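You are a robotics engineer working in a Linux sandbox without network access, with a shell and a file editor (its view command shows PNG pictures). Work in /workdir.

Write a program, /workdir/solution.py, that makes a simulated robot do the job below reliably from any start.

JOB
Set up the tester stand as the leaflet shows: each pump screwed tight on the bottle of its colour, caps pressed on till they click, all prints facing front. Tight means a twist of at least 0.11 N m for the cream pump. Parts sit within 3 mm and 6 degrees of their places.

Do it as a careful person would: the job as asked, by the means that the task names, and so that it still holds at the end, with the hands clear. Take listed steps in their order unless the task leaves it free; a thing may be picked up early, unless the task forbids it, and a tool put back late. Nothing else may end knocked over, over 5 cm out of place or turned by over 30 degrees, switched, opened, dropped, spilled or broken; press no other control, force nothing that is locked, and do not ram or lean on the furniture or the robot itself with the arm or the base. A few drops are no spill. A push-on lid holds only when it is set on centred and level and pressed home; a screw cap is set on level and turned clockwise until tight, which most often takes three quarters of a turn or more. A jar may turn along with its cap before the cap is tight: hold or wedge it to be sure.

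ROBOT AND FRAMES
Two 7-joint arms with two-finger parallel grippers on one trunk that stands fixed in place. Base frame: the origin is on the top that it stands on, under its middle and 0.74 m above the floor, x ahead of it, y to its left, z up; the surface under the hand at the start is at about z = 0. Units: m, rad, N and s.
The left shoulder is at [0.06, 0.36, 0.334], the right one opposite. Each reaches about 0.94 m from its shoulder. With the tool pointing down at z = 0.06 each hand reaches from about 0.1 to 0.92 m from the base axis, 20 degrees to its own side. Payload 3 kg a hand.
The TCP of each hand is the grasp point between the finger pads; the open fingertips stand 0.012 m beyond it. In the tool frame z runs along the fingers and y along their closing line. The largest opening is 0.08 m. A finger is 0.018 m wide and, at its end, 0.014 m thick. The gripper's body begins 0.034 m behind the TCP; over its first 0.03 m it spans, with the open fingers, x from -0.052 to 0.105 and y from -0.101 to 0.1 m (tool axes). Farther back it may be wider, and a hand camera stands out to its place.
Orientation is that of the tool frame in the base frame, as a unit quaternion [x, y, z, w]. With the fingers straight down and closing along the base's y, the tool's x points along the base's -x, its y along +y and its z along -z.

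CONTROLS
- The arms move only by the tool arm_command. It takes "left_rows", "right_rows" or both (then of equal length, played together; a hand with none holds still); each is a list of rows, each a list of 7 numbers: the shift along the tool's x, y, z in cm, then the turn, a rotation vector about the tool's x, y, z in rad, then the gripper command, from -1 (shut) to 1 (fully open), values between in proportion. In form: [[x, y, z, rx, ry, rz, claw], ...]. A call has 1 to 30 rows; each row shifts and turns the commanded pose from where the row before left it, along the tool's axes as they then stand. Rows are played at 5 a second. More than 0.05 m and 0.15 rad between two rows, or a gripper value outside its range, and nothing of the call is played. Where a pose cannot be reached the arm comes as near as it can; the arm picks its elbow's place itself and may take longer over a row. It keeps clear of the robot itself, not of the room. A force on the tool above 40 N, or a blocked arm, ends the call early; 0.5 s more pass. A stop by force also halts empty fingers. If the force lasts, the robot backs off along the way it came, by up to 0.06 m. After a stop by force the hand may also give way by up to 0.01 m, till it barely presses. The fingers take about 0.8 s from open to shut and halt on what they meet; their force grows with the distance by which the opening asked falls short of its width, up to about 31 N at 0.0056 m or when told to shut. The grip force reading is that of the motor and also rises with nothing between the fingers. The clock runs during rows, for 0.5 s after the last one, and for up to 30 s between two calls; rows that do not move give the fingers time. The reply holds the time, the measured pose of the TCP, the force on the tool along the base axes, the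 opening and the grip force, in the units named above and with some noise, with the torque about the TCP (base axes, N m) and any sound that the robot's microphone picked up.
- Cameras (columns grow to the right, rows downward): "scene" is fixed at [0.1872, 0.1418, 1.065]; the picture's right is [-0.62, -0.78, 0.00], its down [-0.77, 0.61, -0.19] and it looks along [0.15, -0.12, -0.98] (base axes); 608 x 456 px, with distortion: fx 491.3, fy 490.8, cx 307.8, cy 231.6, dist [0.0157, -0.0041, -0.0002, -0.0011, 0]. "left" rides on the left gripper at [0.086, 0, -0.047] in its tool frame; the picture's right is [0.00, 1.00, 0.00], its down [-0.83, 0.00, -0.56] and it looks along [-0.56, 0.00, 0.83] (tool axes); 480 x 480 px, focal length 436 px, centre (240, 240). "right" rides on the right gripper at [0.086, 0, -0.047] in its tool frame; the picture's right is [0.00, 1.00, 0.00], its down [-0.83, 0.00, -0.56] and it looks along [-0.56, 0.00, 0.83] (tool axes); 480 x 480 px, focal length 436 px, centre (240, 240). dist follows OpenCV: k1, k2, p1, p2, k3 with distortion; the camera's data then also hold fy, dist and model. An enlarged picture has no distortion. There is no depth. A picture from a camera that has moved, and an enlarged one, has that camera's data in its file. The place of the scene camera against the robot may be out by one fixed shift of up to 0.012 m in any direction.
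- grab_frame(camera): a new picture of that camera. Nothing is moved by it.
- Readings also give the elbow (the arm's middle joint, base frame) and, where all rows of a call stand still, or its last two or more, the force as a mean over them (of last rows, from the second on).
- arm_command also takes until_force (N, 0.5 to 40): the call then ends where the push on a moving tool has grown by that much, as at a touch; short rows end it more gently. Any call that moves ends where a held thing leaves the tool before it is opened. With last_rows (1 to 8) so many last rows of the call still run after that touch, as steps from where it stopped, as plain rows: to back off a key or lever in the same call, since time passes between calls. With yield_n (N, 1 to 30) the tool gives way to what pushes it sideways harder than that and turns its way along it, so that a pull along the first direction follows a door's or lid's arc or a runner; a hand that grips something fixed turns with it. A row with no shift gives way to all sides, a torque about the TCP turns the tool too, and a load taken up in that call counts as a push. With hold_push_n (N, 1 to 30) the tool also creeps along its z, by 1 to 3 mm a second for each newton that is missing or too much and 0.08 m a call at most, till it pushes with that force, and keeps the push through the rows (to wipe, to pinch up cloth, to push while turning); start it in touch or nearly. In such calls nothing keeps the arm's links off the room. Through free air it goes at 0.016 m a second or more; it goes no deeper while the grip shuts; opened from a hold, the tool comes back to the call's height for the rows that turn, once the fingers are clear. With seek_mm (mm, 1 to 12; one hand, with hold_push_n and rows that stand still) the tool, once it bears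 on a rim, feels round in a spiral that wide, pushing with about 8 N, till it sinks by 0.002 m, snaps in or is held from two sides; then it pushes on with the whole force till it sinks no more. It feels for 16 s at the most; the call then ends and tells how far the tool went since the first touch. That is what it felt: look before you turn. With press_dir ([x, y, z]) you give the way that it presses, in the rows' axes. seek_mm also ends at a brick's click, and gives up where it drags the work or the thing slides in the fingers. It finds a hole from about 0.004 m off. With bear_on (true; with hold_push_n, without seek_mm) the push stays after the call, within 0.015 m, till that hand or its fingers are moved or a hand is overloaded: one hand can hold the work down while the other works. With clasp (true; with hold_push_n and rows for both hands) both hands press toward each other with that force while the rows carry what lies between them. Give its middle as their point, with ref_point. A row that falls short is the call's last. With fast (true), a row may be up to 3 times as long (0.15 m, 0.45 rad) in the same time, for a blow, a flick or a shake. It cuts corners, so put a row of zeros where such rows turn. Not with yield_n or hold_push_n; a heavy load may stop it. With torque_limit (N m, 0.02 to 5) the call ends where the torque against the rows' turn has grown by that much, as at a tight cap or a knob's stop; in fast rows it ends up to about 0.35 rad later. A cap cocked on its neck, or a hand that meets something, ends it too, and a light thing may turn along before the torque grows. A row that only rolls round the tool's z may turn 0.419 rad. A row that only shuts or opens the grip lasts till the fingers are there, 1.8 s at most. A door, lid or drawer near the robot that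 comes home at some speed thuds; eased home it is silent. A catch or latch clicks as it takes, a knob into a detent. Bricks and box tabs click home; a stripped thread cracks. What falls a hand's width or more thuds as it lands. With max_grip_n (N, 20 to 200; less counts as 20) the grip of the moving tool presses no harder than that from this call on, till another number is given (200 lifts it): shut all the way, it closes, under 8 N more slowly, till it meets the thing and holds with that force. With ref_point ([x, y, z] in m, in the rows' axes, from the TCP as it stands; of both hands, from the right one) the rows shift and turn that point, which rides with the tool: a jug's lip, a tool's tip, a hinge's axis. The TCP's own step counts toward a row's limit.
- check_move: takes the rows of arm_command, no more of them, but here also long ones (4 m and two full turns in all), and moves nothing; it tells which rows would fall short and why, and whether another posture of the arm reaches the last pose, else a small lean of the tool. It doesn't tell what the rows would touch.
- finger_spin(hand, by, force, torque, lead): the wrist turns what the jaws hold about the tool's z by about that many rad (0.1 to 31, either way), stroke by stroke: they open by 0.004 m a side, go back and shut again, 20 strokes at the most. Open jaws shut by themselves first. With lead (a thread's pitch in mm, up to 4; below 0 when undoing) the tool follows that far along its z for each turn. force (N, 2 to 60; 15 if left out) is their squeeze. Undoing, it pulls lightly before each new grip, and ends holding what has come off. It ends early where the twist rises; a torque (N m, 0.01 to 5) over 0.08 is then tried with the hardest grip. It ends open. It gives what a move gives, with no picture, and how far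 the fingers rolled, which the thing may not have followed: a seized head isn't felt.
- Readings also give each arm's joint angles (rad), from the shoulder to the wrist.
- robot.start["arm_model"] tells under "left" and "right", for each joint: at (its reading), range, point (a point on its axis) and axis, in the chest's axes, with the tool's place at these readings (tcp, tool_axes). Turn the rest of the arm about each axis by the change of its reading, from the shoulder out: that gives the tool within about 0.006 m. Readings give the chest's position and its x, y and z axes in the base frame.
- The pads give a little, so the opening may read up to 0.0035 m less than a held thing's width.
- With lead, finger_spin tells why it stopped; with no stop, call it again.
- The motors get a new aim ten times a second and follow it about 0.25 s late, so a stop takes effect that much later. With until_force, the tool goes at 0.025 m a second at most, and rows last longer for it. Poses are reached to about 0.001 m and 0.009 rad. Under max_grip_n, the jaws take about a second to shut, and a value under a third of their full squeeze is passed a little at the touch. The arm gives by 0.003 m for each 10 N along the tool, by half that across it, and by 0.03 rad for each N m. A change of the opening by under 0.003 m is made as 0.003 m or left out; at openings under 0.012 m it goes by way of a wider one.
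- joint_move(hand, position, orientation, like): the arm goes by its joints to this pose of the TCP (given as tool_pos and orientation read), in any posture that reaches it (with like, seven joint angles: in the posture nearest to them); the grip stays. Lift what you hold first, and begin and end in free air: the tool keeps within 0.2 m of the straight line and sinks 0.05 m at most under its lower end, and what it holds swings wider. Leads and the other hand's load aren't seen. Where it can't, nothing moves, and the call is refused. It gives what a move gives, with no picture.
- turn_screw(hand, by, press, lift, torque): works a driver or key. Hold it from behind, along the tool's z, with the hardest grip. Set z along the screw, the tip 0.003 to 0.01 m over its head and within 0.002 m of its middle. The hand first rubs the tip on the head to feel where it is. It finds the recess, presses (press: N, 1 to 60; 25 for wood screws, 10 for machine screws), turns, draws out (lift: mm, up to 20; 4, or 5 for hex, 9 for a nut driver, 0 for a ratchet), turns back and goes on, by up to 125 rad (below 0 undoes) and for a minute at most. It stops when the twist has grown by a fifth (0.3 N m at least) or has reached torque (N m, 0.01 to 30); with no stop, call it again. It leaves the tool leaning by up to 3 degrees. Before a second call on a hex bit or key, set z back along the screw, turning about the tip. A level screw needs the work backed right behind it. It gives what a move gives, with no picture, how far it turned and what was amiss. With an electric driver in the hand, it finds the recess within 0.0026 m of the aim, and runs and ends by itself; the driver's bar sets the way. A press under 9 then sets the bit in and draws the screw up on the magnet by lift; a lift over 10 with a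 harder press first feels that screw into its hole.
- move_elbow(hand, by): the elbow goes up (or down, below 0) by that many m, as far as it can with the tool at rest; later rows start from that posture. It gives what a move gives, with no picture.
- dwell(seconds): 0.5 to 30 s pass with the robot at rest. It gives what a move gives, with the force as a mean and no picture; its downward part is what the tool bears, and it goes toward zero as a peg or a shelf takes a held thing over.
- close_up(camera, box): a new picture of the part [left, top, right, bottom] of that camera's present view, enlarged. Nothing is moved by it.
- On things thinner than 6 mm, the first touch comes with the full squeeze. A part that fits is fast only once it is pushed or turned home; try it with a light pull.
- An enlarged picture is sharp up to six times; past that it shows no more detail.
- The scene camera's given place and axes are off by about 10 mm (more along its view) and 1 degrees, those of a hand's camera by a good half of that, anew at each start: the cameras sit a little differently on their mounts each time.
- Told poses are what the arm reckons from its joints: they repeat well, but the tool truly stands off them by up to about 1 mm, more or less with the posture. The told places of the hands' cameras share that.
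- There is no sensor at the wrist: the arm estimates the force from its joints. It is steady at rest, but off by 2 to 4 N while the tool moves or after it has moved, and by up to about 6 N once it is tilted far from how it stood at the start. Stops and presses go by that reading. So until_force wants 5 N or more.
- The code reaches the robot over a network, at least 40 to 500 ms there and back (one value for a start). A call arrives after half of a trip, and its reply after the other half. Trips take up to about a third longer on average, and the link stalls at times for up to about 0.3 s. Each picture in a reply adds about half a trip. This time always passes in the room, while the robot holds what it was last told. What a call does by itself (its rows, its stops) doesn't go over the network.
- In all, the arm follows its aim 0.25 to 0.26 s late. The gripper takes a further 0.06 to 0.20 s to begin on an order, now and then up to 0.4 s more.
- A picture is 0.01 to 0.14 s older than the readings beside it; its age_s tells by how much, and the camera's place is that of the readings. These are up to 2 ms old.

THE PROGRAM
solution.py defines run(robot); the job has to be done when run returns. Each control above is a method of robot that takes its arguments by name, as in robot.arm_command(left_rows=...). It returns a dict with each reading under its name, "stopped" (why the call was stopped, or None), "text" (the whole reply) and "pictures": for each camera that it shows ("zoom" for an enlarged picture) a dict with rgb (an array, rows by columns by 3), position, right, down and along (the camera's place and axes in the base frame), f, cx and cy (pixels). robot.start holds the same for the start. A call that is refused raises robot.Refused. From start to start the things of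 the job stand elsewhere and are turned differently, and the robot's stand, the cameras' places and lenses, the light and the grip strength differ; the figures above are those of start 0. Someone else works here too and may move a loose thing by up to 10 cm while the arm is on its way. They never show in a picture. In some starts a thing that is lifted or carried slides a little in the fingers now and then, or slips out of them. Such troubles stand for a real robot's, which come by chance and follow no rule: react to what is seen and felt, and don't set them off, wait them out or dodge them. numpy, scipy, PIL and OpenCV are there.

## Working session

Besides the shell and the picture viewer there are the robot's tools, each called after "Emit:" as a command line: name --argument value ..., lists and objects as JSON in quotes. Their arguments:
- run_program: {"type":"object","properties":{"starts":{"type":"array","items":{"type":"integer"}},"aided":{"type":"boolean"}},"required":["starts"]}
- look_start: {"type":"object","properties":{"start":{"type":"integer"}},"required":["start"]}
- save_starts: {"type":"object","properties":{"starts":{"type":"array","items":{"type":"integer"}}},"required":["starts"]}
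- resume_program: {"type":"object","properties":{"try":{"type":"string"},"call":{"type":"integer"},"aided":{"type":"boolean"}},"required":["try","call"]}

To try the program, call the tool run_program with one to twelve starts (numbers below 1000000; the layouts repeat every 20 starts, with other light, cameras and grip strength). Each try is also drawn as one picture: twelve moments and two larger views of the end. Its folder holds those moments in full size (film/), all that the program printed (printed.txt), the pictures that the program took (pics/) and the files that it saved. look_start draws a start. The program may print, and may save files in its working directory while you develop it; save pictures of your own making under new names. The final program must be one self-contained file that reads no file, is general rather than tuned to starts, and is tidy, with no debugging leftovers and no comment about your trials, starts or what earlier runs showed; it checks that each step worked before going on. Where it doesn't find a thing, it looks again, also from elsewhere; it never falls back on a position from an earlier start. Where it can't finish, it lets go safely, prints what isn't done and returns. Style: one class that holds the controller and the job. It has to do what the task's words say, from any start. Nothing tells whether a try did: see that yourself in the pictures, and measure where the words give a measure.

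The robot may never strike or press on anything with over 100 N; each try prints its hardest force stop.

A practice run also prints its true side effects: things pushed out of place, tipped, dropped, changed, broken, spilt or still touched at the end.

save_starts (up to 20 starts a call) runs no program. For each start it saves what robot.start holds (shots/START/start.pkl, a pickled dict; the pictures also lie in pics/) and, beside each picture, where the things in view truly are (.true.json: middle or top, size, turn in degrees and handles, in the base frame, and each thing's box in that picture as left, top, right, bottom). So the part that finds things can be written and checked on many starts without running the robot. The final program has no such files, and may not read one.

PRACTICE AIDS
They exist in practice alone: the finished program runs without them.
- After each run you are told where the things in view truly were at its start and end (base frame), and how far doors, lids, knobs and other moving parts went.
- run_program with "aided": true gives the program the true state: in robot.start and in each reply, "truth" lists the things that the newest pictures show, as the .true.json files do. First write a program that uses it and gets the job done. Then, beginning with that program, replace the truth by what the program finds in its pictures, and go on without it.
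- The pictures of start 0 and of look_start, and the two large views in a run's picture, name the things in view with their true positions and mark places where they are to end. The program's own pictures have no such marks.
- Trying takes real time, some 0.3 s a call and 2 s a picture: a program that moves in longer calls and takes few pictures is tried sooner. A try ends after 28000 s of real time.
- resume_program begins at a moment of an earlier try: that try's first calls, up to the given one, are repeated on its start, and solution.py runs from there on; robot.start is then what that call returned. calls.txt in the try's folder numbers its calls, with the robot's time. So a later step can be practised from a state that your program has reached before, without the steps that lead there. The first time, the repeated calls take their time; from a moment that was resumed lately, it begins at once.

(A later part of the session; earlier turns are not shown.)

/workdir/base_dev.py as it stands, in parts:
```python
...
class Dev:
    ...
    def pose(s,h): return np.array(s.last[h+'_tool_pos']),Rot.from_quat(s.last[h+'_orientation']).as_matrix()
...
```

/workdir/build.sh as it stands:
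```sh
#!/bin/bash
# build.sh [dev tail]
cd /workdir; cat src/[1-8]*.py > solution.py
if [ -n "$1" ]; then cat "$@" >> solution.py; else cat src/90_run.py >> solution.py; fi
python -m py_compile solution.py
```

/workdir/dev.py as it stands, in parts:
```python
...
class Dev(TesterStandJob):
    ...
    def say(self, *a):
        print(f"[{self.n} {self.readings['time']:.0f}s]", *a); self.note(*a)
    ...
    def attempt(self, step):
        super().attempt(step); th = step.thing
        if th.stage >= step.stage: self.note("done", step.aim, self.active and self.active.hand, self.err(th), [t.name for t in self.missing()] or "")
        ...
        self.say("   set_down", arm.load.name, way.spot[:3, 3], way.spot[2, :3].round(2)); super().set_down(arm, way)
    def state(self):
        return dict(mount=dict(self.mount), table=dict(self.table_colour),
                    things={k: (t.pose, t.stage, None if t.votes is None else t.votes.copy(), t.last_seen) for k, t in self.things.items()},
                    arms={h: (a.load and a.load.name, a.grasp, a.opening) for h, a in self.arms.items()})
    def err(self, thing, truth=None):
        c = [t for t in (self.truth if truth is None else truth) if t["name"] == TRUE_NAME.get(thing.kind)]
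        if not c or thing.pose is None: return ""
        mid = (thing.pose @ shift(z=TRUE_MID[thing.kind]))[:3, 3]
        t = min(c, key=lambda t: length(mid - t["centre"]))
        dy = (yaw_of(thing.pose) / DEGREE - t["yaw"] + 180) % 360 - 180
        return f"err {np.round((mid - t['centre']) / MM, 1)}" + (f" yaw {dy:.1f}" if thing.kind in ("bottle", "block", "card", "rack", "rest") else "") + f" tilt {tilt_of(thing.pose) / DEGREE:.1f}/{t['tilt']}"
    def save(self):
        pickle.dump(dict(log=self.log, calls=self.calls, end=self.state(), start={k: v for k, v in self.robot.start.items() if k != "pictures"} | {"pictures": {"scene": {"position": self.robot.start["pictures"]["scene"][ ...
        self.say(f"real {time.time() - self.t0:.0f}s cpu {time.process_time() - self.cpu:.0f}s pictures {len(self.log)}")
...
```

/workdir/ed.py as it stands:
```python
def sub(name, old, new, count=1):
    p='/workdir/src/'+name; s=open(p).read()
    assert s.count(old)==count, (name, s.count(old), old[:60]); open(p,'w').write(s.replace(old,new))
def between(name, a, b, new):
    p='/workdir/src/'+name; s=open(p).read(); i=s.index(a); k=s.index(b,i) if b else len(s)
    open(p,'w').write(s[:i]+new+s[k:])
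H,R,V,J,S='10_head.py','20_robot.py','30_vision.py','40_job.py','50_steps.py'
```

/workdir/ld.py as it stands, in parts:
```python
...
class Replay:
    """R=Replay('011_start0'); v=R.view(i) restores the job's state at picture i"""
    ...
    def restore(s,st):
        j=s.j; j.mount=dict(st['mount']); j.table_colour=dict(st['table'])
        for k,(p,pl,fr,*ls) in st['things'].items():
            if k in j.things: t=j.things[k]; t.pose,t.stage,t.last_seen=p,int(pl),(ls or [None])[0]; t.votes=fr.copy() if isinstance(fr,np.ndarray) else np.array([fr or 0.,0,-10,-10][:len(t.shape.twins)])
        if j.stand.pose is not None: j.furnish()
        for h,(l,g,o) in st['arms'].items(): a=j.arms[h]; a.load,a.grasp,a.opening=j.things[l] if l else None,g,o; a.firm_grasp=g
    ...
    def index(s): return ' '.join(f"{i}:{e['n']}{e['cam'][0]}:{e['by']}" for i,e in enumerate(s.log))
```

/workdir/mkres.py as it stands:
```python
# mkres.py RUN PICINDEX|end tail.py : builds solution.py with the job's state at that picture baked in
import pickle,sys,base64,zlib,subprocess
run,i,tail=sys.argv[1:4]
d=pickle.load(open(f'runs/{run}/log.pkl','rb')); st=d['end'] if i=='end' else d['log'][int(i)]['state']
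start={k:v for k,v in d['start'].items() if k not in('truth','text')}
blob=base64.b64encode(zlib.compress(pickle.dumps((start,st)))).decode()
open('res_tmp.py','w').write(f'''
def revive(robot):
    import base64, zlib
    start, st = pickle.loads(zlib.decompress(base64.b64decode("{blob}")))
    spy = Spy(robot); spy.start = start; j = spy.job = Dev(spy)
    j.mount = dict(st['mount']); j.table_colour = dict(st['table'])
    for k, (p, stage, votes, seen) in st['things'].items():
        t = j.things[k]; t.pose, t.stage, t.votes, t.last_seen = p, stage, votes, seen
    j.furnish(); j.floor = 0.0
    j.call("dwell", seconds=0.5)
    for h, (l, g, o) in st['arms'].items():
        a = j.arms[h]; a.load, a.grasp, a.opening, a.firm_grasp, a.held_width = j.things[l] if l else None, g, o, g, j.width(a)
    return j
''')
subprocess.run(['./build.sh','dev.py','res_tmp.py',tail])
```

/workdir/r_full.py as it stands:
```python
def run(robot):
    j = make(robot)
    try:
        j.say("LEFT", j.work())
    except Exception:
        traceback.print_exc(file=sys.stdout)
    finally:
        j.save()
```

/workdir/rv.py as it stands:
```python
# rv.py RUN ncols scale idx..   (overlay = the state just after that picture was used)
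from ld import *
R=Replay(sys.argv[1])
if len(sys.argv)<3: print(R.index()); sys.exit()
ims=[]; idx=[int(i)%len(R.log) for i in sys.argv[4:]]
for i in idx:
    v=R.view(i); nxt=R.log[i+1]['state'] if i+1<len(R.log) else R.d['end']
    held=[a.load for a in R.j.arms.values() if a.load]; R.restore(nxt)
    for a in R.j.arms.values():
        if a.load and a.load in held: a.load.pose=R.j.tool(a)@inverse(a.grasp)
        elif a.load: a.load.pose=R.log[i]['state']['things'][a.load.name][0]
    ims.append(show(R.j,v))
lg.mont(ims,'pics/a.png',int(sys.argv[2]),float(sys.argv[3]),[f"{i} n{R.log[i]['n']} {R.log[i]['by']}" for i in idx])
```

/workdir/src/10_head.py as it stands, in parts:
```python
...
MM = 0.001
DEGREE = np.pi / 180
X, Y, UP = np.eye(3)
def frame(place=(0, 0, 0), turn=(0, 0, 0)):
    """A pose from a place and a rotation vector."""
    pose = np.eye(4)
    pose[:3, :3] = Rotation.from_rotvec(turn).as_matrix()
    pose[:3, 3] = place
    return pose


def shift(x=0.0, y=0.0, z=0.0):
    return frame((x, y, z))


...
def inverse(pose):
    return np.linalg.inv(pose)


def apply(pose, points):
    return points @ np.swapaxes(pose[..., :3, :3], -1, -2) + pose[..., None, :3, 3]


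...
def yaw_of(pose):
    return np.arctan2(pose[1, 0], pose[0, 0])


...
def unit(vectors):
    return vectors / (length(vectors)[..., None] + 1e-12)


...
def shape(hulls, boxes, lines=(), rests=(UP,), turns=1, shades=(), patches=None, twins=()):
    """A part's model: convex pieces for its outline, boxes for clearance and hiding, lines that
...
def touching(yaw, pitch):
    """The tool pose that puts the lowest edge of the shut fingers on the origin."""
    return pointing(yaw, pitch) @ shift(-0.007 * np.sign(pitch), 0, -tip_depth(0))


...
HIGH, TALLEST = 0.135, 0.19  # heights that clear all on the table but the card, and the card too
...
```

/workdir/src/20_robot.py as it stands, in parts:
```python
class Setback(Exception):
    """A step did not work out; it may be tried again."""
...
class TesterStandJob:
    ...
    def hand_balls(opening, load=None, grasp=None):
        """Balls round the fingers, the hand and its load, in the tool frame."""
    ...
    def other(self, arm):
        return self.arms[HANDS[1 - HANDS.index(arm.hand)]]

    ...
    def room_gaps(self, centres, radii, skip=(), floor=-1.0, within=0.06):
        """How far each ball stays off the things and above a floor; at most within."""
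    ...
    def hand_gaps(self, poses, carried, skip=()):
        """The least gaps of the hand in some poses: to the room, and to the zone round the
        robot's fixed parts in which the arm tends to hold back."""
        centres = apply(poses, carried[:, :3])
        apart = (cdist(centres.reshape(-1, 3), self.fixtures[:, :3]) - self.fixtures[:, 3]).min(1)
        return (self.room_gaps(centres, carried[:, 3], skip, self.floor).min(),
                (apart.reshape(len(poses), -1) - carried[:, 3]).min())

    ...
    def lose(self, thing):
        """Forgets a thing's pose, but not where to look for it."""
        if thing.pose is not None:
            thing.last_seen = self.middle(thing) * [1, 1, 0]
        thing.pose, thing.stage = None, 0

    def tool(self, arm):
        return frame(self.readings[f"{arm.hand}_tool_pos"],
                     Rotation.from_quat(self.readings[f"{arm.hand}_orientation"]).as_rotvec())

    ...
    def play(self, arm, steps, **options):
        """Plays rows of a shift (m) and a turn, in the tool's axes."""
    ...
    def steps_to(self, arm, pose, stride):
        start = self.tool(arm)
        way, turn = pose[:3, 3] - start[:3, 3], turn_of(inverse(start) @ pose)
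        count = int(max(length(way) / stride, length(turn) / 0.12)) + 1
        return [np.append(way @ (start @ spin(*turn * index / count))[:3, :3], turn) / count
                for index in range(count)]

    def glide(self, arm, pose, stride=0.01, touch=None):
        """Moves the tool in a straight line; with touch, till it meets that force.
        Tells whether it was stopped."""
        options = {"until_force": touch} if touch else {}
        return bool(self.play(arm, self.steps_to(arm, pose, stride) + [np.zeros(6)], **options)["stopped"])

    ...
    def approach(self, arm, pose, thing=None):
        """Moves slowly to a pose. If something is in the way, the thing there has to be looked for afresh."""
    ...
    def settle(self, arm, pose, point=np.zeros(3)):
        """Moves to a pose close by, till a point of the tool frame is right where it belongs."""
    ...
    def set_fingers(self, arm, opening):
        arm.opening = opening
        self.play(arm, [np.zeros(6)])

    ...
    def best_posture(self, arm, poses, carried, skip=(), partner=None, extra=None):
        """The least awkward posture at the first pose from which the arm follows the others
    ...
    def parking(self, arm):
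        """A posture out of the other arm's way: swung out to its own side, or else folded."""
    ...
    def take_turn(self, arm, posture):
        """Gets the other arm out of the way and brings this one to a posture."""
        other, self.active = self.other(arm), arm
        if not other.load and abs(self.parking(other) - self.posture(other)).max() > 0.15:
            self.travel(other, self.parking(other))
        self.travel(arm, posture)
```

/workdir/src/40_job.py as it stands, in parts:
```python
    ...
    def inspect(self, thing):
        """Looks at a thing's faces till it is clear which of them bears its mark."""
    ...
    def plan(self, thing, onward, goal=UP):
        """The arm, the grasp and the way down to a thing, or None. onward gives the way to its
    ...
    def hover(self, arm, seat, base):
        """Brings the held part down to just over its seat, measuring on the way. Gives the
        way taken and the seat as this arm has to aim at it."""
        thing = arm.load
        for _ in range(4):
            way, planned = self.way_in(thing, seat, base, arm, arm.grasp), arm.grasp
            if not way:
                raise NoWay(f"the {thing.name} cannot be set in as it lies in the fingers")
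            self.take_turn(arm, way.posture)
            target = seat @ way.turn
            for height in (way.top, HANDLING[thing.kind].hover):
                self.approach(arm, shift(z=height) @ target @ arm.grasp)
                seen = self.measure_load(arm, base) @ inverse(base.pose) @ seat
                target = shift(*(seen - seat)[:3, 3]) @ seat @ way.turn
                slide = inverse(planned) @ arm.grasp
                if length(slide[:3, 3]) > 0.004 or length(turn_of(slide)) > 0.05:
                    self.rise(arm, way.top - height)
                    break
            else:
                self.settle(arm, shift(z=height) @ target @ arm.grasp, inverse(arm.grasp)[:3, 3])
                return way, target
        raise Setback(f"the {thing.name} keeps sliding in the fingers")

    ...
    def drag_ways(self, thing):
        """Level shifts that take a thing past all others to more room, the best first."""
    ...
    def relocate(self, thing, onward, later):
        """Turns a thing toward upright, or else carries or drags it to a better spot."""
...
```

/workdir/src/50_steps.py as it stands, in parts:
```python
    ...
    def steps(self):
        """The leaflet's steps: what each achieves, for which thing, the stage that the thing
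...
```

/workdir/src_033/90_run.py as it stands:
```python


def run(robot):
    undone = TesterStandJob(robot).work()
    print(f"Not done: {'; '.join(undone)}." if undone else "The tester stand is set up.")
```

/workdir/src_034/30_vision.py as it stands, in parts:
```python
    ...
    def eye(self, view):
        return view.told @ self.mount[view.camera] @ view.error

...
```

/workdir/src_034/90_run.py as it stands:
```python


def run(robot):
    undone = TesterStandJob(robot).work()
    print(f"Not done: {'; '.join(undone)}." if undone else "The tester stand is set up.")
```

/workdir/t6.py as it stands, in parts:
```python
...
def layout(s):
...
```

```bash
cd /workdir && export OMP_NUM_THREADS=1; nohup python t6.py 5 6 7 8 9 15 16 17 18 19 > o1.txt 2>&1 &
cd /workdir; ls runs/*/notes.txt | wc -l; grep -H "no longer where" runs/*/notes.txt runs/*/printed.txt | sed 's/runs\///; s/\/[a-z.]*:/ /; s/\[.*\] //' | awk '{print $1, $4, $5}' | sort -u | tr '\n' ';'; echo; cat > t93.py <<'EOF'
from t6 import *
for s in range(20):
    j=layout(s)
    print(s,' '.join(f"{t.kind[:3]}({p[0]:.2f},{p[1]:.2f})" for t in j.things.values() if t.pose is not None and t.kind in('block','cap','bottle','rack','rest') for p in [(inverse(j.stand.pose)@t.pose)[:3,3]]))
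EOF
python t93.py; cat t85.py
```

```text
107
019_start21 cap 1;019_start29 cap 1;019_start31 cap 1;021_start1008 cap 1;021_start1009 cap 1;024_start1016 cap 2;027_start2020 cap 3;027_start2023 cap 1;027_start2026 cap 3;027_start2031 cap 2;030_start2041 green bottle;030_start2044 green bottle;030_start2052 pink bottle;031_start2060 cap 1;031_start2061 block is;033_start2081 block is;033_start2089 cap 1;033_start2095 block is;034_start2103 cap 3;034_start2107 block is;034_start2111 block is;034_start2117 block is;
0 res(-0.25,0.19) rac(0.17,0.12) blo(-0.08,-0.21) bot(-0.26,0.08) bot(-0.37,0.09) bot(-0.28,-0.05) cap(0.20,-0.18) cap(0.23,-0.09) cap(0.39,-0.11)
1 res(-0.26,0.12) rac(0.23,0.17) blo(0.18,-0.06) bot(-0.25,-0.11) bot(-0.26,-0.04) cap(0.30,0.01) cap(0.36,-0.02) cap(0.42,-0.09)
2 res(-0.34,0.13) rac(0.35,0.05) blo(0.10,-0.13) bot(-0.34,-0.11) bot(-0.35,0.03) bot(-0.22,0.02) cap(0.18,0.05) cap(0.24,-0.20) cap(0.24,-0.13)
3 res(-0.24,0.16) rac(0.26,0.12) blo(0.11,-0.27) bot(-0.31,0.09) bot(-0.40,-0.15) bot(-0.23,-0.00) cap(0.24,-0.01) cap(0.28,-0.02) cap(0.25,-0.15)
4 rac(0.26,0.12) blo(0.16,-0.19) bot(-0.30,-0.10) bot(-0.44,-0.07) bot(-0.19,-0.08) cap(0.29,0.02) cap(0.32,-0.14) cap(0.36,0.04)
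5 res(-0.20,0.18) rac(0.32,0.03) blo(-0.17,-0.11) bot(-0.31,-0.06) bot(-0.28,-0.13) bot(-0.26,0.01) cap(0.22,-0.09) cap(0.27,-0.08) cap(0.34,-0.10)
6 res(-0.14,0.18) rac(0.34,0.08) bot(-0.25,0.02) bot(-0.40,-0.05) bot(-0.19,-0.04) cap(0.29,-0.06) cap(0.23,-0.08) cap(0.32,-0.14)
7 rac(0.31,0.07) blo(-0.06,0.14) bot(-0.29,0.07) bot(-0.39,0.03) cap(0.16,-0.12) cap(0.23,-0.18) cap(0.38,-0.13)
8 res(-0.18,0.15) rac(0.23,0.09) blo(0.12,-0.17) bot(-0.20,-0.13) bot(-0.38,0.03) bot(-0.20,-0.04) cap(0.18,-0.07) cap(0.25,-0.17) cap(0.38,-0.10)
9 rac(0.28,0.04) blo(0.04,0.14) bot(-0.34,-0.02) bot(-0.44,-0.07) bot(-0.18,-0.17) cap(0.18,-0.09) cap(0.25,-0.12) cap(0.37,-0.14)
10 res(-0.27,0.08) rac(0.24,0.16) blo(-0.06,0.12) bot(-0.32,-0.08) bot(-0.41,-0.15) bot(-0.26,-0.05) cap(0.19,-0.08) cap(0.31,-0.14) cap(0.33,-0.06)
11 res(-0.35,0.07) rac(0.25,0.14) blo(-0.18,0.07) bot(-0.33,-0.11) bot(-0.48,-0.08) bot(-0.23,-0.04) cap(0.34,0.06)
12 res(-0.31,0.15) rac(0.25,0.11) blo(-0.05,-0.15) bot(-0.23,-0.15) bot(-0.44,0.06) bot(-0.16,-0.08) cap(0.21,-0.10) cap(0.22,-0.15) cap(0.33,-0.00)
13 res(-0.31,0.05) rac(0.28,0.06) blo(0.06,-0.14) bot(-0.18,-0.14) bot(-0.39,-0.06) bot(-0.18,-0.06) cap(0.25,-0.16) cap(0.24,-0.09) cap(0.31,-0.07)
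14 res(-0.27,0.19) rac(0.27,0.16) blo(0.12,-0.19) bot(-0.34,0.00) bot(-0.11,-0.17) cap(0.30,0.02) cap(0.19,-0.02) cap(0.34,-0.04)
15 res(-0.30,0.13) rac(0.30,0.03) blo(-0.15,-0.10) bot(-0.30,-0.07) bot(-0.38,-0.05) bot(-0.24,-0.03) cap(0.21,-0.08) cap(0.27,-0.08) cap(0.36,-0.09)
16 res(-0.27,0.14) rac(0.23,0.15) blo(-0.22,-0.26) bot(-0.32,-0.02) bot(-0.42,0.06) bot(-0.19,-0.07) cap(0.22,-0.16) cap(0.33,0.03) cap(0.39,0.00)
17 res(-0.19,0.16) rac(0.26,0.06) blo(-0.23,-0.20) bot(-0.20,-0.01) cap(0.13,-0.16) cap(0.27,-0.08) cap(0.41,-0.06)
18 rac(0.26,0.15) blo(-0.06,-0.11) bot(-0.24,-0.16) bot(-0.33,-0.03) bot(-0.21,-0.09) cap(0.22,-0.02) cap(0.35,-0.02) cap(0.38,-0.12)
19 res(-0.25,0.12) rac(0.32,0.07) blo(-0.12,-0.21) bot(-0.32,-0.15) bot(-0.41,0.02) bot(-0.05,-0.11) cap(0.24,-0.17) cap(0.22,-0.08) cap(0.30,-0.04)
from ld import *
R=Replay('034_start2107'); j=R.j
for i in range(len(R.log)-1,0,-1):
    R.restore(R.log[i]['state'])
    if j.things['block'].pose is not None: break
print(i,len(R.log)); R.restore(R.d['end']); j.readings=R.log[-1]['readings']; j.floor=0
B=j.things['block']; B.pose=frame((.514,.008,0),(0,0,-19*DEGREE))
for t in j.things.values():
    if t.pose is not None and t.kind in('block','rest','rack','card'): L=inverse(j.stand.pose)@t.pose; print(t.name,L[:3,3].round(3),round(yaw_of(L)/DEGREE))
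W=j.drag_ways(B); print(len(W),[ (w@j.stand.pose[:3,:3]).round(2)[:2].tolist() for w in W[:12]])
print('room',j.free_room(B,B.pose[None])); print('rough',len(j.rough_grasps(B)))
hand=j.hand_balls(0); low,high=B.shape.boxes[0]; half=(high-low)/2
for part in (0,1,-1):
    top=apply(B.pose,(low+half+part*np.array([.046,0,0]))[None])[0]; top[2]=.026; best=[]
    for yaw,pitch in product(range(0,360,15),range(-75,76,15)):
        touch=shift(*top)@touching(yaw*DEGREE,pitch*DEGREE); g=j.hand_gaps(touch[None],hand,[B])[0]
        over=shift(*touch[:3,2]/touch[2,2]*.11)@touch
        best.append((round(g,3),round(j.hand_gaps(np.linspace(over,touch,9),hand,[B])[0],3),(yaw+45)%360,pitch,[len(j.postures_for(a,touch)) for a in j.arms.values()]))
    print(part,[tuple(map(lambda x:x if isinstance(x,list) else float(x),b)) for b in sorted(best)[::-1][:6]])
```

```bash
cd /workdir && cat > e2.py <<'EOF'
from ed import *
between(J,'    def plan_drag(self','    def relocate(','''    def way_up(self, thing, touch):
        """The least gap of shut fingers that leave a thing's top, straight up or slanted, and the pose
        in which they are then clear of all."""
        hand, height, ways = self.hand_balls(0.0), max(HIGH - touch[2, 3], 0.04), []
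        for rise in (UP, touch[:3, 2] / touch[2, 2], UP - 0.5 * self.stand.pose[:3, 1]):
            over = shift(*rise * height) @ touch
            ways.append((min(0.012, *self.hand_gaps(np.linspace(over, touch, 13), hand, [thing])), over))
        return max(ways, key=lambda way: way[0])

    def drag_holds(self, thing):
        """Tool poses that put the shut fingers on a thing's top, as (cost, pose over it, pose), the best first."""
        low, high = thing.shape.boxes[0]
        half, hand, holds = (high - low) / 2, self.hand_balls(0.0), []
        along = np.eye(3)[half.argmax()] * (half.max() - 0.006)
        for part, yaw, pitch in product((0, 0.6, -0.6, 1, -1), range(0, 360, 10), range(-64, 65, 8)):
            top = apply(thing.pose, (low + half + part * along)[None])[0]
            top[2] += (half / (abs(thing.pose[2, :3]) + 1e-9)).min()
            touch = shift(*top) @ touching(yaw * DEGREE, pitch * DEGREE)
            if min(self.hand_gaps(touch[None], hand, [thing])) > 0.002:
                gap, over = self.way_up(thing, touch)
                holds += [(abs(pitch) / 15 + abs(part) - 400 * gap, over, touch)] if gap > 0.002 else []
        return sorted(holds, key=lambda hold: hold[0] + self.random.random())[:200]

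    def plan_drag(self, thing):
        """The arm, its posture and the tool's poses to drag a thing by its top: over it, on it,
        at the way's end and over that. None if there is no such way."""
        hand, holds = self.hand_balls(0.0), self.drag_holds(thing)
        for way in self.drag_ways(thing)[:40]:
            plans = []
            for cost, over, touch in holds:
                end = shift(*way) @ touch
                if len(plans) < 6 and min(self.hand_gaps(np.linspace(touch, end, 16), hand, [thing])) > 0.002:
                    gap, away = self.way_up(thing, end)
                    poses = [over, touch, end, away]
                    line = np.linspace(poses[:-1], poses[1:], 3, endpoint=False, axis=1).reshape(-1, 4, 4)
                    for arm in self.arms.values() if gap > 0.002 else ():
                        found = self.best_posture(arm, line, hand, [thing], self.parking(self.other(arm)))
                        plans += [(found[0] + cost, arm, found[1], poses)] if found else []
            if plans:
                return min(plans, key=lambda plan: plan[0])[1:]
        return None

    def drag(self, thing, arm, posture, poses):
        """Presses lightly on a thing with shut fingers and draws it along."""
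        over, touch, end, away = poses
        self.take_turn(arm, posture)
        self.set_fingers(arm, 0.0)
        self.lose(thing)
        near = shift(*unit((over - touch)[:3, 3]) * 0.006) @ touch
        self.approach(arm, near)
        self.settle(arm, near)
        if not self.glide(arm, touch + (touch - near), 0.0005, touch=6):
            raise Setback(f"the fingers do not feel the {thing.name}")
        thing.last_seen = thing.last_seen + (end - touch)[:3, 3] / 2
        end[2, 3] = self.tool(arm)[2, 3]
        press = [np.append(-0.0005 * touch[2, :3], np.zeros(3))] * 5
        try:
            self.play(arm, press + self.steps_to(arm, end, 0.005), until_force=25)
        finally:
            arm.above = self.way_up(thing, self.tool(arm))[1]
        self.glide(arm, arm.above)

''')
EOF
python e2.py; cat > t85.py <<'EOF'
from ld import *
R=Replay('034_start2107'); j=R.j
R.restore(R.d['end']); j.readings=R.log[-1]['readings']; j.floor=0
B=j.things['block']; B.pose=frame((.514,.008,0),(0,0,-19*DEGREE))
t=time.time(); H=j.drag_holds(B); print(len(H),time.time()-t)
for c,o,p in H[:8]: L=inverse(j.stand.pose)@p; print(round(c,1),L[:3,3],L[:3,2],L[:3,0],(inverse(j.stand.pose)@o)[:3,3])
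P=j.plan_drag(B); print(time.time()-t, P and (P[0].hand,P[1],[(inverse(j.stand.pose)@p)[:3,3] for p in P[2]]))
print(' '.join(R.index().split()[18:28]))
EOF
OMP_NUM_THREADS=1 python t85.py; cat o1.txt; sed -n 1,12p runs/034_start2107/notes.txt | cut -c1-200
```

```text
0 2.8606412410736084
5.200801372528076 None
18:41r:look_at<survey 19:44r:take<take 20:46r:take<take 21:50r:look_at<search 22:52r:look_at<search 23:54r:look_at<inspect 24:57r:take<take 25:59r:take<take 26:66r:measure_load<measure_load 27:68r:measure_load<measure_load
[41 64s p19] done a survey of the table right  
[41 64s p19]    take block right up [0. 0. 1.] grasp [-6.  0. 15.] [-0.  0. -1.] cost 4.8 top 0.170 votes [  2.6   0.  -12.6 -10. ]
[46 101s p21] SETBACK the block is no longer where it was seen
[52 110s p23]    locate block ('up [ 0. -0.  1.] merit 0.91', 'err [0.2 0.8 0. ] yaw -0.5 tilt 0.0/0')
[52 110s p23] done a clear way to the price block right  ['block']
[54 125s p24]    take green bottle right up [-0. -0.  1.] grasp [ 0.  0. 72.] [ 0.  0. -1.] cost 0.5 top 0.135 votes [ 0.2 -1. ]
[66 148s p27]    load 26 green bottle  [-0.5 -0.3  0. ] [-0. -0.  0.] err [-0.6 -0.3  0.2] yaw 0.4 tilt 0.5/1 base [0.  0.1]
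[68 150s p28]    load 27 green bottle  [-0.3 -0.1 -0. ] [-0.  0.  0.] err [-0.2 -0.  -0.5] yaw -0.1 tilt 0.3/0 base [0.  0.2]
[78 164s p30] done the green bottle in its socket right err [-0.1  0.5 -0.5] yaw -0.9 tilt 0.0/0 ['block']
[80 168s p31]    take pink bottle right up [-0. -0.  1.] grasp [ 0.  0. 72.] [-0.  0. -1.] cost 0.8 top 0.135 votes [ 0.  -1.4]
[93 196s p34]    load 33 pink bottle  [-0.2 -0.1 -0. ] [-0. -0.  0.] err [ 0.5 -0.3 -1. ] yaw -0.0 tilt 0.3/0 base [-0.1  0. ]
[95 199s p35]    load 34 pink bottle  [-1.2 -0.2  0. ] [-0. -0.  0.] err [ 0.4 -0.6 -0. ] yaw 0.1 tilt 0.3/0 base [ 0.1 -0.2]
```

```bash
cd /workdir && python rv.py 034_start2107 3 0.8 21 22 23; cat > t85.py <<'EOF'
from ld import *
R=Replay('034_start2107'); j=R.j
R.restore(R.log[23]['state']); j.readings=R.log[23]['readings']; j.floor=0
B=j.things['block']; B.pose=frame((.514,.008,0),(0,0,-19*DEGREE))
for t in j.things.values():
    if t.pose is not None and t.kind in('block','rest','rack','card'): L=inverse(j.stand.pose)@t.pose; print(t.name,L[:3,3].round(3),round(yaw_of(L)/DEGREE))
hand=j.hand_balls(0); low,high=B.shape.boxes[0]; half=(high-low)/2
for part in (0,-.6,-1):
    top=apply(B.pose,(low+half+part*np.array([.054,0,0]))[None])[0]; top[2]=.026; best=[]
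    for yaw,pitch in product(range(0,360,10),range(-64,65,4)):
        touch=shift(*top)@touching(yaw*DEGREE,pitch*DEGREE); g=j.room_gaps(apply(touch,hand[:,:3]),hand[:,3],[B],0)
        k=g.argmin(); c=apply(touch,hand[:,:3])[k]
        who=min((t for t in j.things.values() if t is not B),key=lambda t:j.room_gaps(c[None],hand[k,3],[x for x in j.things.values() if x is not t])[0])
        best.append((round(float(g[k]),4),(yaw+45)%360,pitch,(hand[k]/MM).round().tolist(),who.name))
    print(part,(inverse(j.stand.pose)@shift(*top))[:2,3]); [print('   ',b) for b in sorted(best)[::-1][:4]]
EOF
OMP_NUM_THREADS=1 python t85.py; cat o1.txt
```

```text
rest [-0.28   0.181  0.   ] 173
rack [0.307 0.065 0.   ] -27
card [-0.28   0.181  0.008] 173
block [-0.042  0.209  0.   ] 26
0 [-0.0418  0.2089]
    (-0.0051, 95, 40, [92.0, 0.0, -64.0, 32.0], 'stand')
    (-0.0051, 85, 40, [92.0, 0.0, -64.0, 32.0], 'stand')
    (-0.0055, 105, 40, [-38.0, -5.0, -70.0, 16.0], 'room')
    (-0.0055, 75, 40, [-38.0, 5.0, -70.0, 16.0], 'room')
-0.6 [-0.0709  0.1948]
    (0.0017, 275, -64, [92.0, 0.0, -64.0, 32.0], 'room')
    (0.0016, 265, -64, [92.0, 0.0, -64.0, 32.0], 'room')
    (0.0009, 285, -64, [92.0, 0.0, -64.0, 32.0], 'room')
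    (-0.0005, 295, -64, [92.0, 0.0, -64.0, 32.0], 'room')
-1 [-0.0904  0.1853]
    (0.011, 275, -64, [92.0, 0.0, -64.0, 32.0], 'room')
    (0.0102, 285, -64, [92.0, 0.0, -64.0, 32.0], 'room')
    (0.0088, 295, -64, [92.0, 0.0, -64.0, 32.0], 'room')
    (0.0072, 265, -64, [9.0, -95.0, -43.0, 9.0], 'card')
```

View /workdir/pics/a.png

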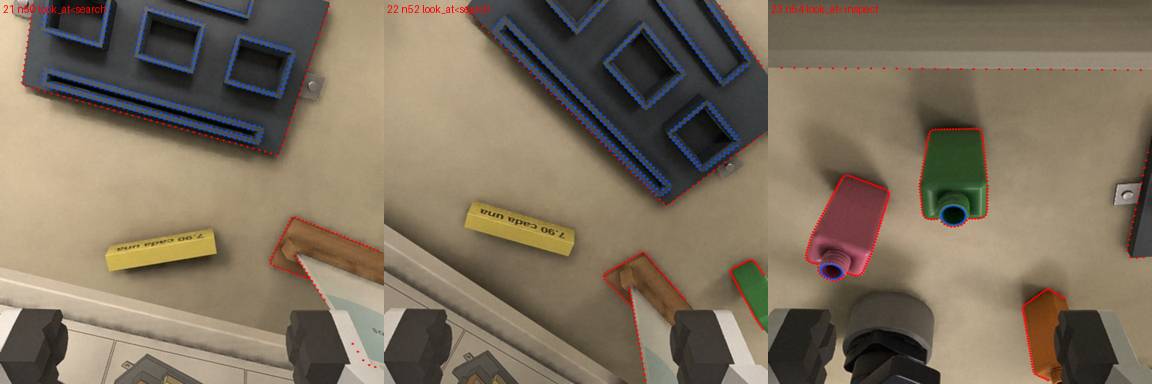

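```bash
cd /workdir && cat > t85.py <<'EOF'
from ld import *
R=Replay('034_start2107'); j=R.j
R.restore(R.log[23]['state']); j.readings=R.log[22]['readings']; j.floor=0
B=j.things['block']; B.pose=frame((.514,.008,0),(0,0,-19*DEGREE))
t=time.time(); H=j.drag_holds(B); print(len(H),time.time()-t)
for c,o,p in H[:8]: L=inverse(j.stand.pose)@p; print(round(c,1),L[:3,3],L[:3,2],L[:3,0],(inverse(j.stand.pose)@o)[:3,3])
P=j.plan_drag(B); print(time.time()-t, P and (P[0].hand,P[1],[(inverse(j.stand.pose)@p)[:3,3] for p in P[2]]))
EOF
OMP_NUM_THREADS=1 python t85.py; cat o1.txt
```

```text
6 2.8989832401275635
1.2 [-0.0884  0.1779  0.0376] [-0.231   0.8686 -0.4384] [-0.1127  0.4236  0.8988] [-0.0884  0.1291  0.135 ]
1.0 [-0.0897  0.1776  0.0376] [-0.0767  0.8955 -0.4384] [-0.0374  0.4368  0.8988] [-0.0897  0.1289  0.135 ]
1.8 [-0.0871  0.1783  0.0376] [-0.3783  0.8153 -0.4384] [-0.1845  0.3976  0.8988] [-0.0871  0.1296  0.135 ]
2.4 [-0.0911  0.1776  0.0376] [ 0.08    0.8952 -0.4384] [0.039  0.4366 0.8988] [-0.0911  0.1289  0.135 ]
2.6 [-0.086   0.179   0.0376] [-0.5142  0.7372 -0.4384] [-0.2508  0.3596  0.8988] [-0.086   0.1303  0.135 ]
3.7 [-0.0849  0.1799  0.0376] [-0.6344  0.6367 -0.4384] [-0.3094  0.3106  0.8988] [0.0561 0.0383 0.135 ]
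6.589631795883179 ('right', array([ 1.2985,  0.6333, -1.2317,  2.5467,  1.7361,  1.6519,  0.4323]), [array([0.0561, 0.0383, 0.135 ]), array([-0.0849,  0.1799,  0.0376]), array([-0.0567,  0.1515,  0.0376]), array([-0.0567,  0.1028,  0.135 ])])
```

```bash
cd /workdir && cat > r_t.py <<'EOF'
def run(robot):
    j = revive(robot); j.stand.stage = 1
    try:
        step = j.steps()[1]
        while j.stand.stage < 2 and step.tries < 4: j.attempt(step)
    except Exception:
        traceback.print_exc(file=sys.stdout)
    j.save(); print(open("notes.txt").read())
EOF
python - <<'EOF'
s=open('/workdir/dev.py').read()
s=s.replace('''    def state(self):''','''    def drag(self, thing, arm, posture, poses):
        self.say("   drag", thing.name, arm.hand, *((inverse(self.stand.pose) @ p)[:3, 3].round(3) for p in poses[1:3]), f"lean {np.arccos(-poses[1][2, 2]) / DEGREE:.0f}"); super().drag(thing, arm, posture, poses)
    def clings(self, arm, thing):
        c = super().clings(arm, thing)
        if c: self.say("   CLINGS", thing.name, self.err(thing))
        return c
    def state(self):''')
open('/workdir/dev.py','w').write(s)
EOF
python mkres.py 034_start2107 23 r_t.py
```

```text
(no output)
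```

Emit:
resume_program --try "034_start2107" --call 52 --aided true

```text
start 2107: the program ran to its end; ended at 352 s after 112 calls; force stops 0; side effects: none; picture: runs/038_start2107/film.png
truly, at the start (base frame, m): hand cream bottle middle [0.234, 0.086, 0.048], turned -50.0 degrees; hand cream bottle middle [0.141, 0.121, 0.048], turned -76.0 degrees; poster card middle [0.325, 0.156, 0.098], turned -52.0 degrees; price block middle [0.456, -0.03, 0.013], turned -21.0 degrees; cream pump middle [0.676, -0.393, 0.064], turned -72.0 degrees; dust cap middle [0.424, -0.374, 0.015], turned -84.0 degrees; cream pump middle [0.643, -0.288, 0.064], turned -72.0 degrees; dust cap middle [0.432, -0.462, 0.015], turned -6.0 degrees; cream pump middle [0.659, -0.34, 0.064], turned -72.0 degrees; dust cap middle [0.571, -0.536, 0.015], turned -25.0 degrees; leaflet middle [0.604, 0.073, 0.273], turned -45.0 degrees; pump rack middle [0.659, -0.34, 0.037], turned -72.0 degrees
truly, at the end (base frame, m): hand cream bottle middle [0.234, 0.086, 0.048], turned -50.0 degrees; hand cream bottle middle [0.141, 0.121, 0.048], turned -76.0 degrees; hand cream bottle middle [0.137, -0.121, 0.048], turned 0.0 degrees; poster card middle [0.325, 0.156, 0.098], turned -52.0 degrees; price block middle [0.481, -0.648, 0.01], turned 135.0 degrees; cream pump middle [0.676, -0.393, 0.064], turned -72.0 degrees; dust cap middle [0.424, -0.374, 0.015], turned -84.0 degrees; cream pump middle [0.643, -0.288, 0.064], turned -72.0 degrees; dust cap middle [0.432, -0.462, 0.015], turned -6.0 degrees; cream pump middle [0.659, -0.34, 0.064], turned -72.0 degrees; dust cap middle [0.571, -0.536, 0.015], turned -25.0 degrees; pump rack middle [0.659, -0.34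, 0.037], turned -72.0 degrees
[21 150s]    drag block right [-0.086  0.181  0.038] [-0.057  0.152  0.038] lean 64
[40 197s]    drag block right [-0.08   0.176  0.032] [-0.108  0.147  0.032] lean 64
[64 252s]    drag block right [-0.107  0.163  0.033] [-0.073  0.143  0.033] lean 16
[99 330s]    set_down block [ 0.4727 -0.6594  0.01  ] [-0.  1. -0.]
[112 352s] real 232s cpu 57s pictures 35
[5 116s p2]    locate block ('up [-0. -0.  1.] merit 0.85', 'err [-0.1  0.8  0. ] yaw -0.3 tilt 0.0/0')
[5 116s p2]    locate green bottle False
[7 119s p3]    locate green bottle False
[19 144s p9]    locate green bottle ('up [-0.  0.  1.] merit 0.89', 'err [ 0.  -0.1 -0.5] yaw -0.7 tilt 0.0/0')
[21 150s p10]    drag block right [-0.086  0.181  0.038] [-0.057  0.152  0.038] lean 64
[33 191s p12]    locate block ('up [-0.  1.  0.] merit 0.78', 'err [-0.   0.3  0. ] yaw -179.5 tilt 90.0/90')
[40 197s p17]    drag block right [-0.08   0.176  0.032] [-0.108  0.147  0.032] lean 64
[54 243s p19]    locate block ('up [ 0.  1. -0.] merit 0.81', 'err [ 0.3  0.5 -0. ] yaw -179.5 tilt 90.0/90')
[64 252s p24]    drag block right [-0.107  0.163  0.033] [-0.073  0.143  0.033] lean 16
[76 287s p26]    locate block ('up [0. 1. 0.] merit 0.85', 'err [ 0.1 -0.2 -0. ] yaw 0.3 tilt 90.0/90')
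[86 296s p31]    take block right up [ 0.  1. -0.] grasp [-3. 13. 13.] [ 0.26 -0.97 -0.  ] cost 6.4 top 0.141 votes [ 0. -7.  0. -7.]
[99 330s p33]    set_down block [ 0.4727 -0.6594  0.01  ] [-0.  1. -0.]
[112 352s p35] done a clear way to the price block right  ['block']
[112 352s p35] real 232s cpu 57s pictures 35
```

```bash
cd /workdir && grep -E "drag" runs/038_start2107/moves.txt | cut -c1-190; python - <<'EOF'
from ld import *
R=Replay('038_start2107'); R.restore(R.d['end']); S=inverse(R.j.stand.pose); last=None
for i,e in enumerate(R.log):
    for t in e['truth']:
        if t['name']=='price block' and t['centre']!=last: last=t['centre']; print(i,e['n'],apply(S,np.array([last]))[0].round(3),t['yaw']+45,t['tilt'])
EOF
cat o1.txt
```

```text
22 160s p10 r joint swing<travel<take_turn<drag<drag<relocate<fre [0.4895, -0.0601, 0.3422] F [0.0, 0.7, -1.4] w 0.066  
23 163s p10 r joint swing<travel<take_turn<drag<drag<relocate<fre [0.4631, -0.1806, 0.1352] F [-2.0, -1.2, 2.2] w 0.066  
24 164s p10 r arm_c set_fingers<drag<drag<relocate<free_block<att [0.463, -0.1806, 0.1351] F [-1.9, -1.1, 2.2] w 0.0  
25 171s p10 r arm_c glide<blocked<approach<drag<drag<relocate<fre [0.4624, -0.0487, 0.0706] F [0.4, -2.6, 1.2] w 0.0  
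26 175s p10 r arm_c glide<blocked<approach<drag<drag<relocate<fre [0.4633, 0.0133, 0.0402] F [-1.0, -1.1, 0.6] w 0.0  
27 178s p10 r arm_c glide<drag<drag<relocate<free_block<attempt<a [0.4629, 0.0187, 0.0392] F [-1.4, -0.5, 5.9] w 0.0 stopped in row 15 (right hand): the force on the tool changed by as much 
28 182s p10 r arm_c drag<drag<relocate<free_block<attempt<attempt [0.4631, -0.0219, 0.0358] F [0.2, -0.2, 0.6] w 0.0  
29 185s p10 r arm_c glide<drag<drag<relocate<free_block<attempt<a [0.4282, -0.0552, 0.1359] F [-0.8, -0.5, -0.1] w 0.0  
41 210s p17 r joint swing<travel<take_turn<drag<drag<relocate<fre [0.559, -0.1921, 0.1679] F [-1.4, 0.2, -0.4] w 0.0  
42 212s p17 r joint swing<swing<travel<take_turn<drag<drag<reloca [0.4813, -0.1954, 0.0872] F [-0.4, -0.9, 1.0] w 0.0  
43 214s p17 r joint swing<swing<travel<take_turn<drag<drag<reloca [0.4638, -0.2009, 0.135] F [-1.1, -1.2, -0.4] w 0.0  
44 215s p17 r arm_c set_fingers<drag<drag<relocate<free_block<att [0.4638, -0.2009, 0.1349] F [-1.0, -1.2, -0.4] w 0.0  
45 222s p17 r arm_c glide<blocked<approach<drag<drag<relocate<fre [0.4634, -0.0658, 0.0697] F [-1.7, -1.9, 2.6] w 0.0  
46 226s p17 r arm_c glide<blocked<approach<drag<drag<relocate<fre [0.464, 0.0057, 0.034] F [-1.4, -2.3, 0.8] w 0.0  
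47 229s p17 r arm_c glide<drag<drag<relocate<free_block<attempt<a [0.4641, 0.0115, 0.0334] F [-0.4, -2.6, 8.1] w 0.0 stopped in row 14 (right hand): the force on the tool changed by as much 
48 233s p17 r arm_c drag<drag<relocate<free_block<attempt<attempt [0.424, 0.0112, 0.0332] F [1.4, 0.7, 13.8] w 0.0  
49 236s p17 r arm_c glide<drag<drag<relocate<free_block<attempt<a [0.4234, 0.0116, 0.1307] F [-0.3, 0.0, 0.0] w 0.0  
65 264s p24 r joint swing<travel<take_turn<drag<drag<relocate<fre [0.4206, -0.0039, 0.2949] F [1.1, -0.1, -0.4] w 0.0  
66 265s p24 r joint swing<travel<take_turn<drag<drag<relocate<fre [0.421, -0.0035, 0.1344] F [-0.1, -1.6, 1.6] w 0.0  
67 266s p24 r arm_c set_fingers<drag<drag<relocate<free_block<att [0.4207, -0.0036, 0.1353] F [-0.7, -1.2, -0.2] w 0.0  
68 271s p24 r arm_c glide<blocked<approach<drag<drag<relocate<fre [0.4343, 0.0209, 0.0384] F [0.9, -1.1, 1.0] w 0.0  
69 272s p24 r arm_c glide<settle<drag<drag<relocate<free_block<at [0.435, 0.0207, 0.0395] F [-1.0, 0.1, 0.6] w 0.0  
70 276s p24 r arm_c glide<drag<drag<relocate<free_block<attempt<a [0.4357, 0.022, 0.0343] F [-0.3, 0.4, 0.9] w 0.0 stopped in row 15 (right hand): the force on the tool changed by as much as
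71 279s p24 r arm_c drag<drag<relocate<free_block<attempt<attempt [0.4463, -0.016, 0.0344] F [0.1, 1.8, 3.9] w 0.0  
72 282s p24 r arm_c glide<drag<drag<relocate<free_block<attempt<a [0.4461, -0.0171, 0.1322] F [-0.2, 0.1, -1.3] w 0.0  
0 3 [-0.042  0.209  0.013] 26.0 0
10 31 [-0.035  0.2    0.01 ] 21.0 90
17 52 [-0.056  0.179  0.01 ] 21.0 90
24 74 [-0.022  0.161  0.01 ] 22.0 90
33 110 [ 0.398 -0.279  0.01 ] 180.0 90
5 144s bot:r0°1+1 bot:r0°1+1 bot:r0°1+1 pum:r0°2+0 pum:r0°1+1 pum:r0°1+1 cap:l15°2+1 cap:l15°4+1 cap:r0°5+1 blo:r0°1+5 car:r0°1+1x-80
6 68s bot:r0°1+1 bot:l15°2+1 bot:r0°1+1 pum:r0°1+1 pum:r0°0+0 pum:r0°1+1 cap:l0°2+1 cap:l0°2+1 cap:l0°2+0 ? car:l15°4+1x80
7 117s STAGE r[0.0.1.]c7+4 bot:r0°1+1 bot:r0°1+1 ? pum:r0°0+1 pum:r0°0+1 pum:r0°0+1 cap:r0°2+1 cap:r0°2+1 cap:r0°1+0 blo:r0°1+4 car:r0°1+0x-30
```

```bash
cd /workdir && python - <<'EOF'
from ed import *
sub(S,'''        for _ in range(4):
            self.inspect(block)''','''        for _ in range(8):
            self.inspect(block)''')
EOF
ls t*.py | tr '\n' ' '; for f in t75 t77 t78 t79 t80; do [ -f $f.py ] && (echo "== $f"; head -c 900 $f.py); done; grep -h "slipped" runs/*/notes.txt | sed 's/.*the \(.*\) slipped.*/\1/' | sed 's/green \|pink \|orange \| [123]//' | sort | uniq -c
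```

```text
t.py t1.py t10.py t11.py t12.py t13.py t14.py t15.py t16.py t17.py t18.py t19.py t2.py t20.py t21.py t22.py t23.py t24.py t25.py t26.py t27.py t28.py t29.py t3.py t30.py t31.py t32.py t33.py t34.py t35.py t36.py t37.py t38.py t39.py t4.py t40.py t41.py t42.py t43.py t44.py t45.py t46.py t47.py t48.py t49.py t5.py t50.py t6.py t60.py t61.py t62.py t63.py t7.py t70.py t71.py t72.py t73.py t74.py t75.py t8.py t80.py t81.py t82.py t83.py t84.py t85.py t86.py t87.py t88.py t89.py t9.py t90.py t91.py t92.py t93.py t_models.py tk.py == t75
# stress test: a part lies on the stand; is there a plan?
from ld import *
import t6
def drop_on(j,th,pose):
    low,high=th.shape.boxes[0]; P=np.array(list(product(*[np.linspace(a,b,int((b-a)/.002)+1) for a,b in zip(low,high)]))); P=P[((P<low+1e-6)|(P>high-1e-6)).any(1)]
    if th.shape.round: P=P[length(P[:,:2])<high[0]+.0008]
    for z in np.arange(.07,-.0005,-.001):
        if j.room_gaps(apply(shift(z=z)@pose,P),0.0,[th],floor=-.0005).min()<=0: return shift(z=z+.001)@pose
    return pose
def case(seed,kind):
    r=np.random.default_rng(seed); j=t6.layout(seed%20); steps=[st for st in j.steps()[2:] if st.action.func==j.install]
    k=r.choice([i for i,st in enumerate(steps) if st.thing.kind==kind]); th=steps[k].thing
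    for st in steps[:k]: st.thing.pose=st.thing.seat
    while 1:
        up=th.shape.rests[r.integers(min(2,len(th.shape.rests)))+(kind=='bottle')]
        yaw=r.normal== t80
from t6 import *
for s in list(range(20))+list(range(100,120)):
    j=layout(s); print(s,[ (a.park[:2].round(1).tolist()) for a in j.arms.values()],end='; ')
R=Replay('033_start2086'); R.restore(R.d['end']); j=R.j
print([j.parking(a) for a in j.arms.values()])
     23 block
     20 bottle
      7 cap
      3 card
      1 pump
```

```bash
cd /workdir && sleep 420; cat o1.txt; ./build.sh dev.py r_full.py
```

```text
5 144s bot:r0°1+1 bot:r0°1+1 bot:r0°1+1 pum:r0°2+0 pum:r0°1+1 pum:r0°1+1 cap:l15°2+1 cap:l15°4+1 cap:r0°5+1 blo:r0°1+5 car:r0°1+1x-80
6 68s bot:r0°1+1 bot:l15°2+1 bot:r0°1+1 pum:r0°1+1 pum:r0°0+0 pum:r0°1+1 cap:l0°2+1 cap:l0°2+1 cap:l0°2+0 ? car:l15°4+1x80
7 117s STAGE r[0.0.1.]c7+4 bot:r0°1+1 bot:r0°1+1 ? pum:r0°0+1 pum:r0°0+1 pum:r0°0+1 cap:r0°2+1 cap:r0°2+1 cap:r0°1+0 blo:r0°1+4 car:r0°1+0x-30
8 102s bot:l0°1+1 bot:r0°1+1 bot:l0°1+1 pum:r0°0+1 pum:r0°0+1 pum:r0°0+1 cap:r0°2+1 cap:r0°2+1 cap:r0°1+0 blo:l0°2+3 car:l0°1+1x0
9 94s STAGE r[0.0.1.]c6+3 bot:r0°2+1 bot:l30°3+1 bot:l0°2+1 pum:r0°0+1 pum:r0°0+1 pum:r0°0+1 cap:l0°2+1 cap:r0°2+1 cap:r0°1+1 blo:r0°1+4 car:r0°2+1x0
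15 85s bot:r0°0+1 bot:r0°1+1 bot:l0°1+1 pum:r0°1+1 pum:r0°1+1 pum:r0°1+3 cap:r0°5+1 cap:r15°4+1 cap:r15°2+1 blo:l0°1+3 car:l0°2+1x0
16 85s bot:r0°1+1 bot:r0°1+1 bot:r0°1+1 pum:r0°0+0 pum:r20°4+1 pum:r15°1+1 cap:l22°3+1 cap:r0°2+1 cap:r15°1+0 blo:l0°5+3 car:l0°1+0x0
17 112s bot:r0°1+1 ? ? pum:r0°2+0 pum:r0°1+1 pum:r0°1+1 cap:l15°2+1 cap:l15°4+0 cap:r15°2+0 blo:r0°1+5 car:r0°3+0x55
```

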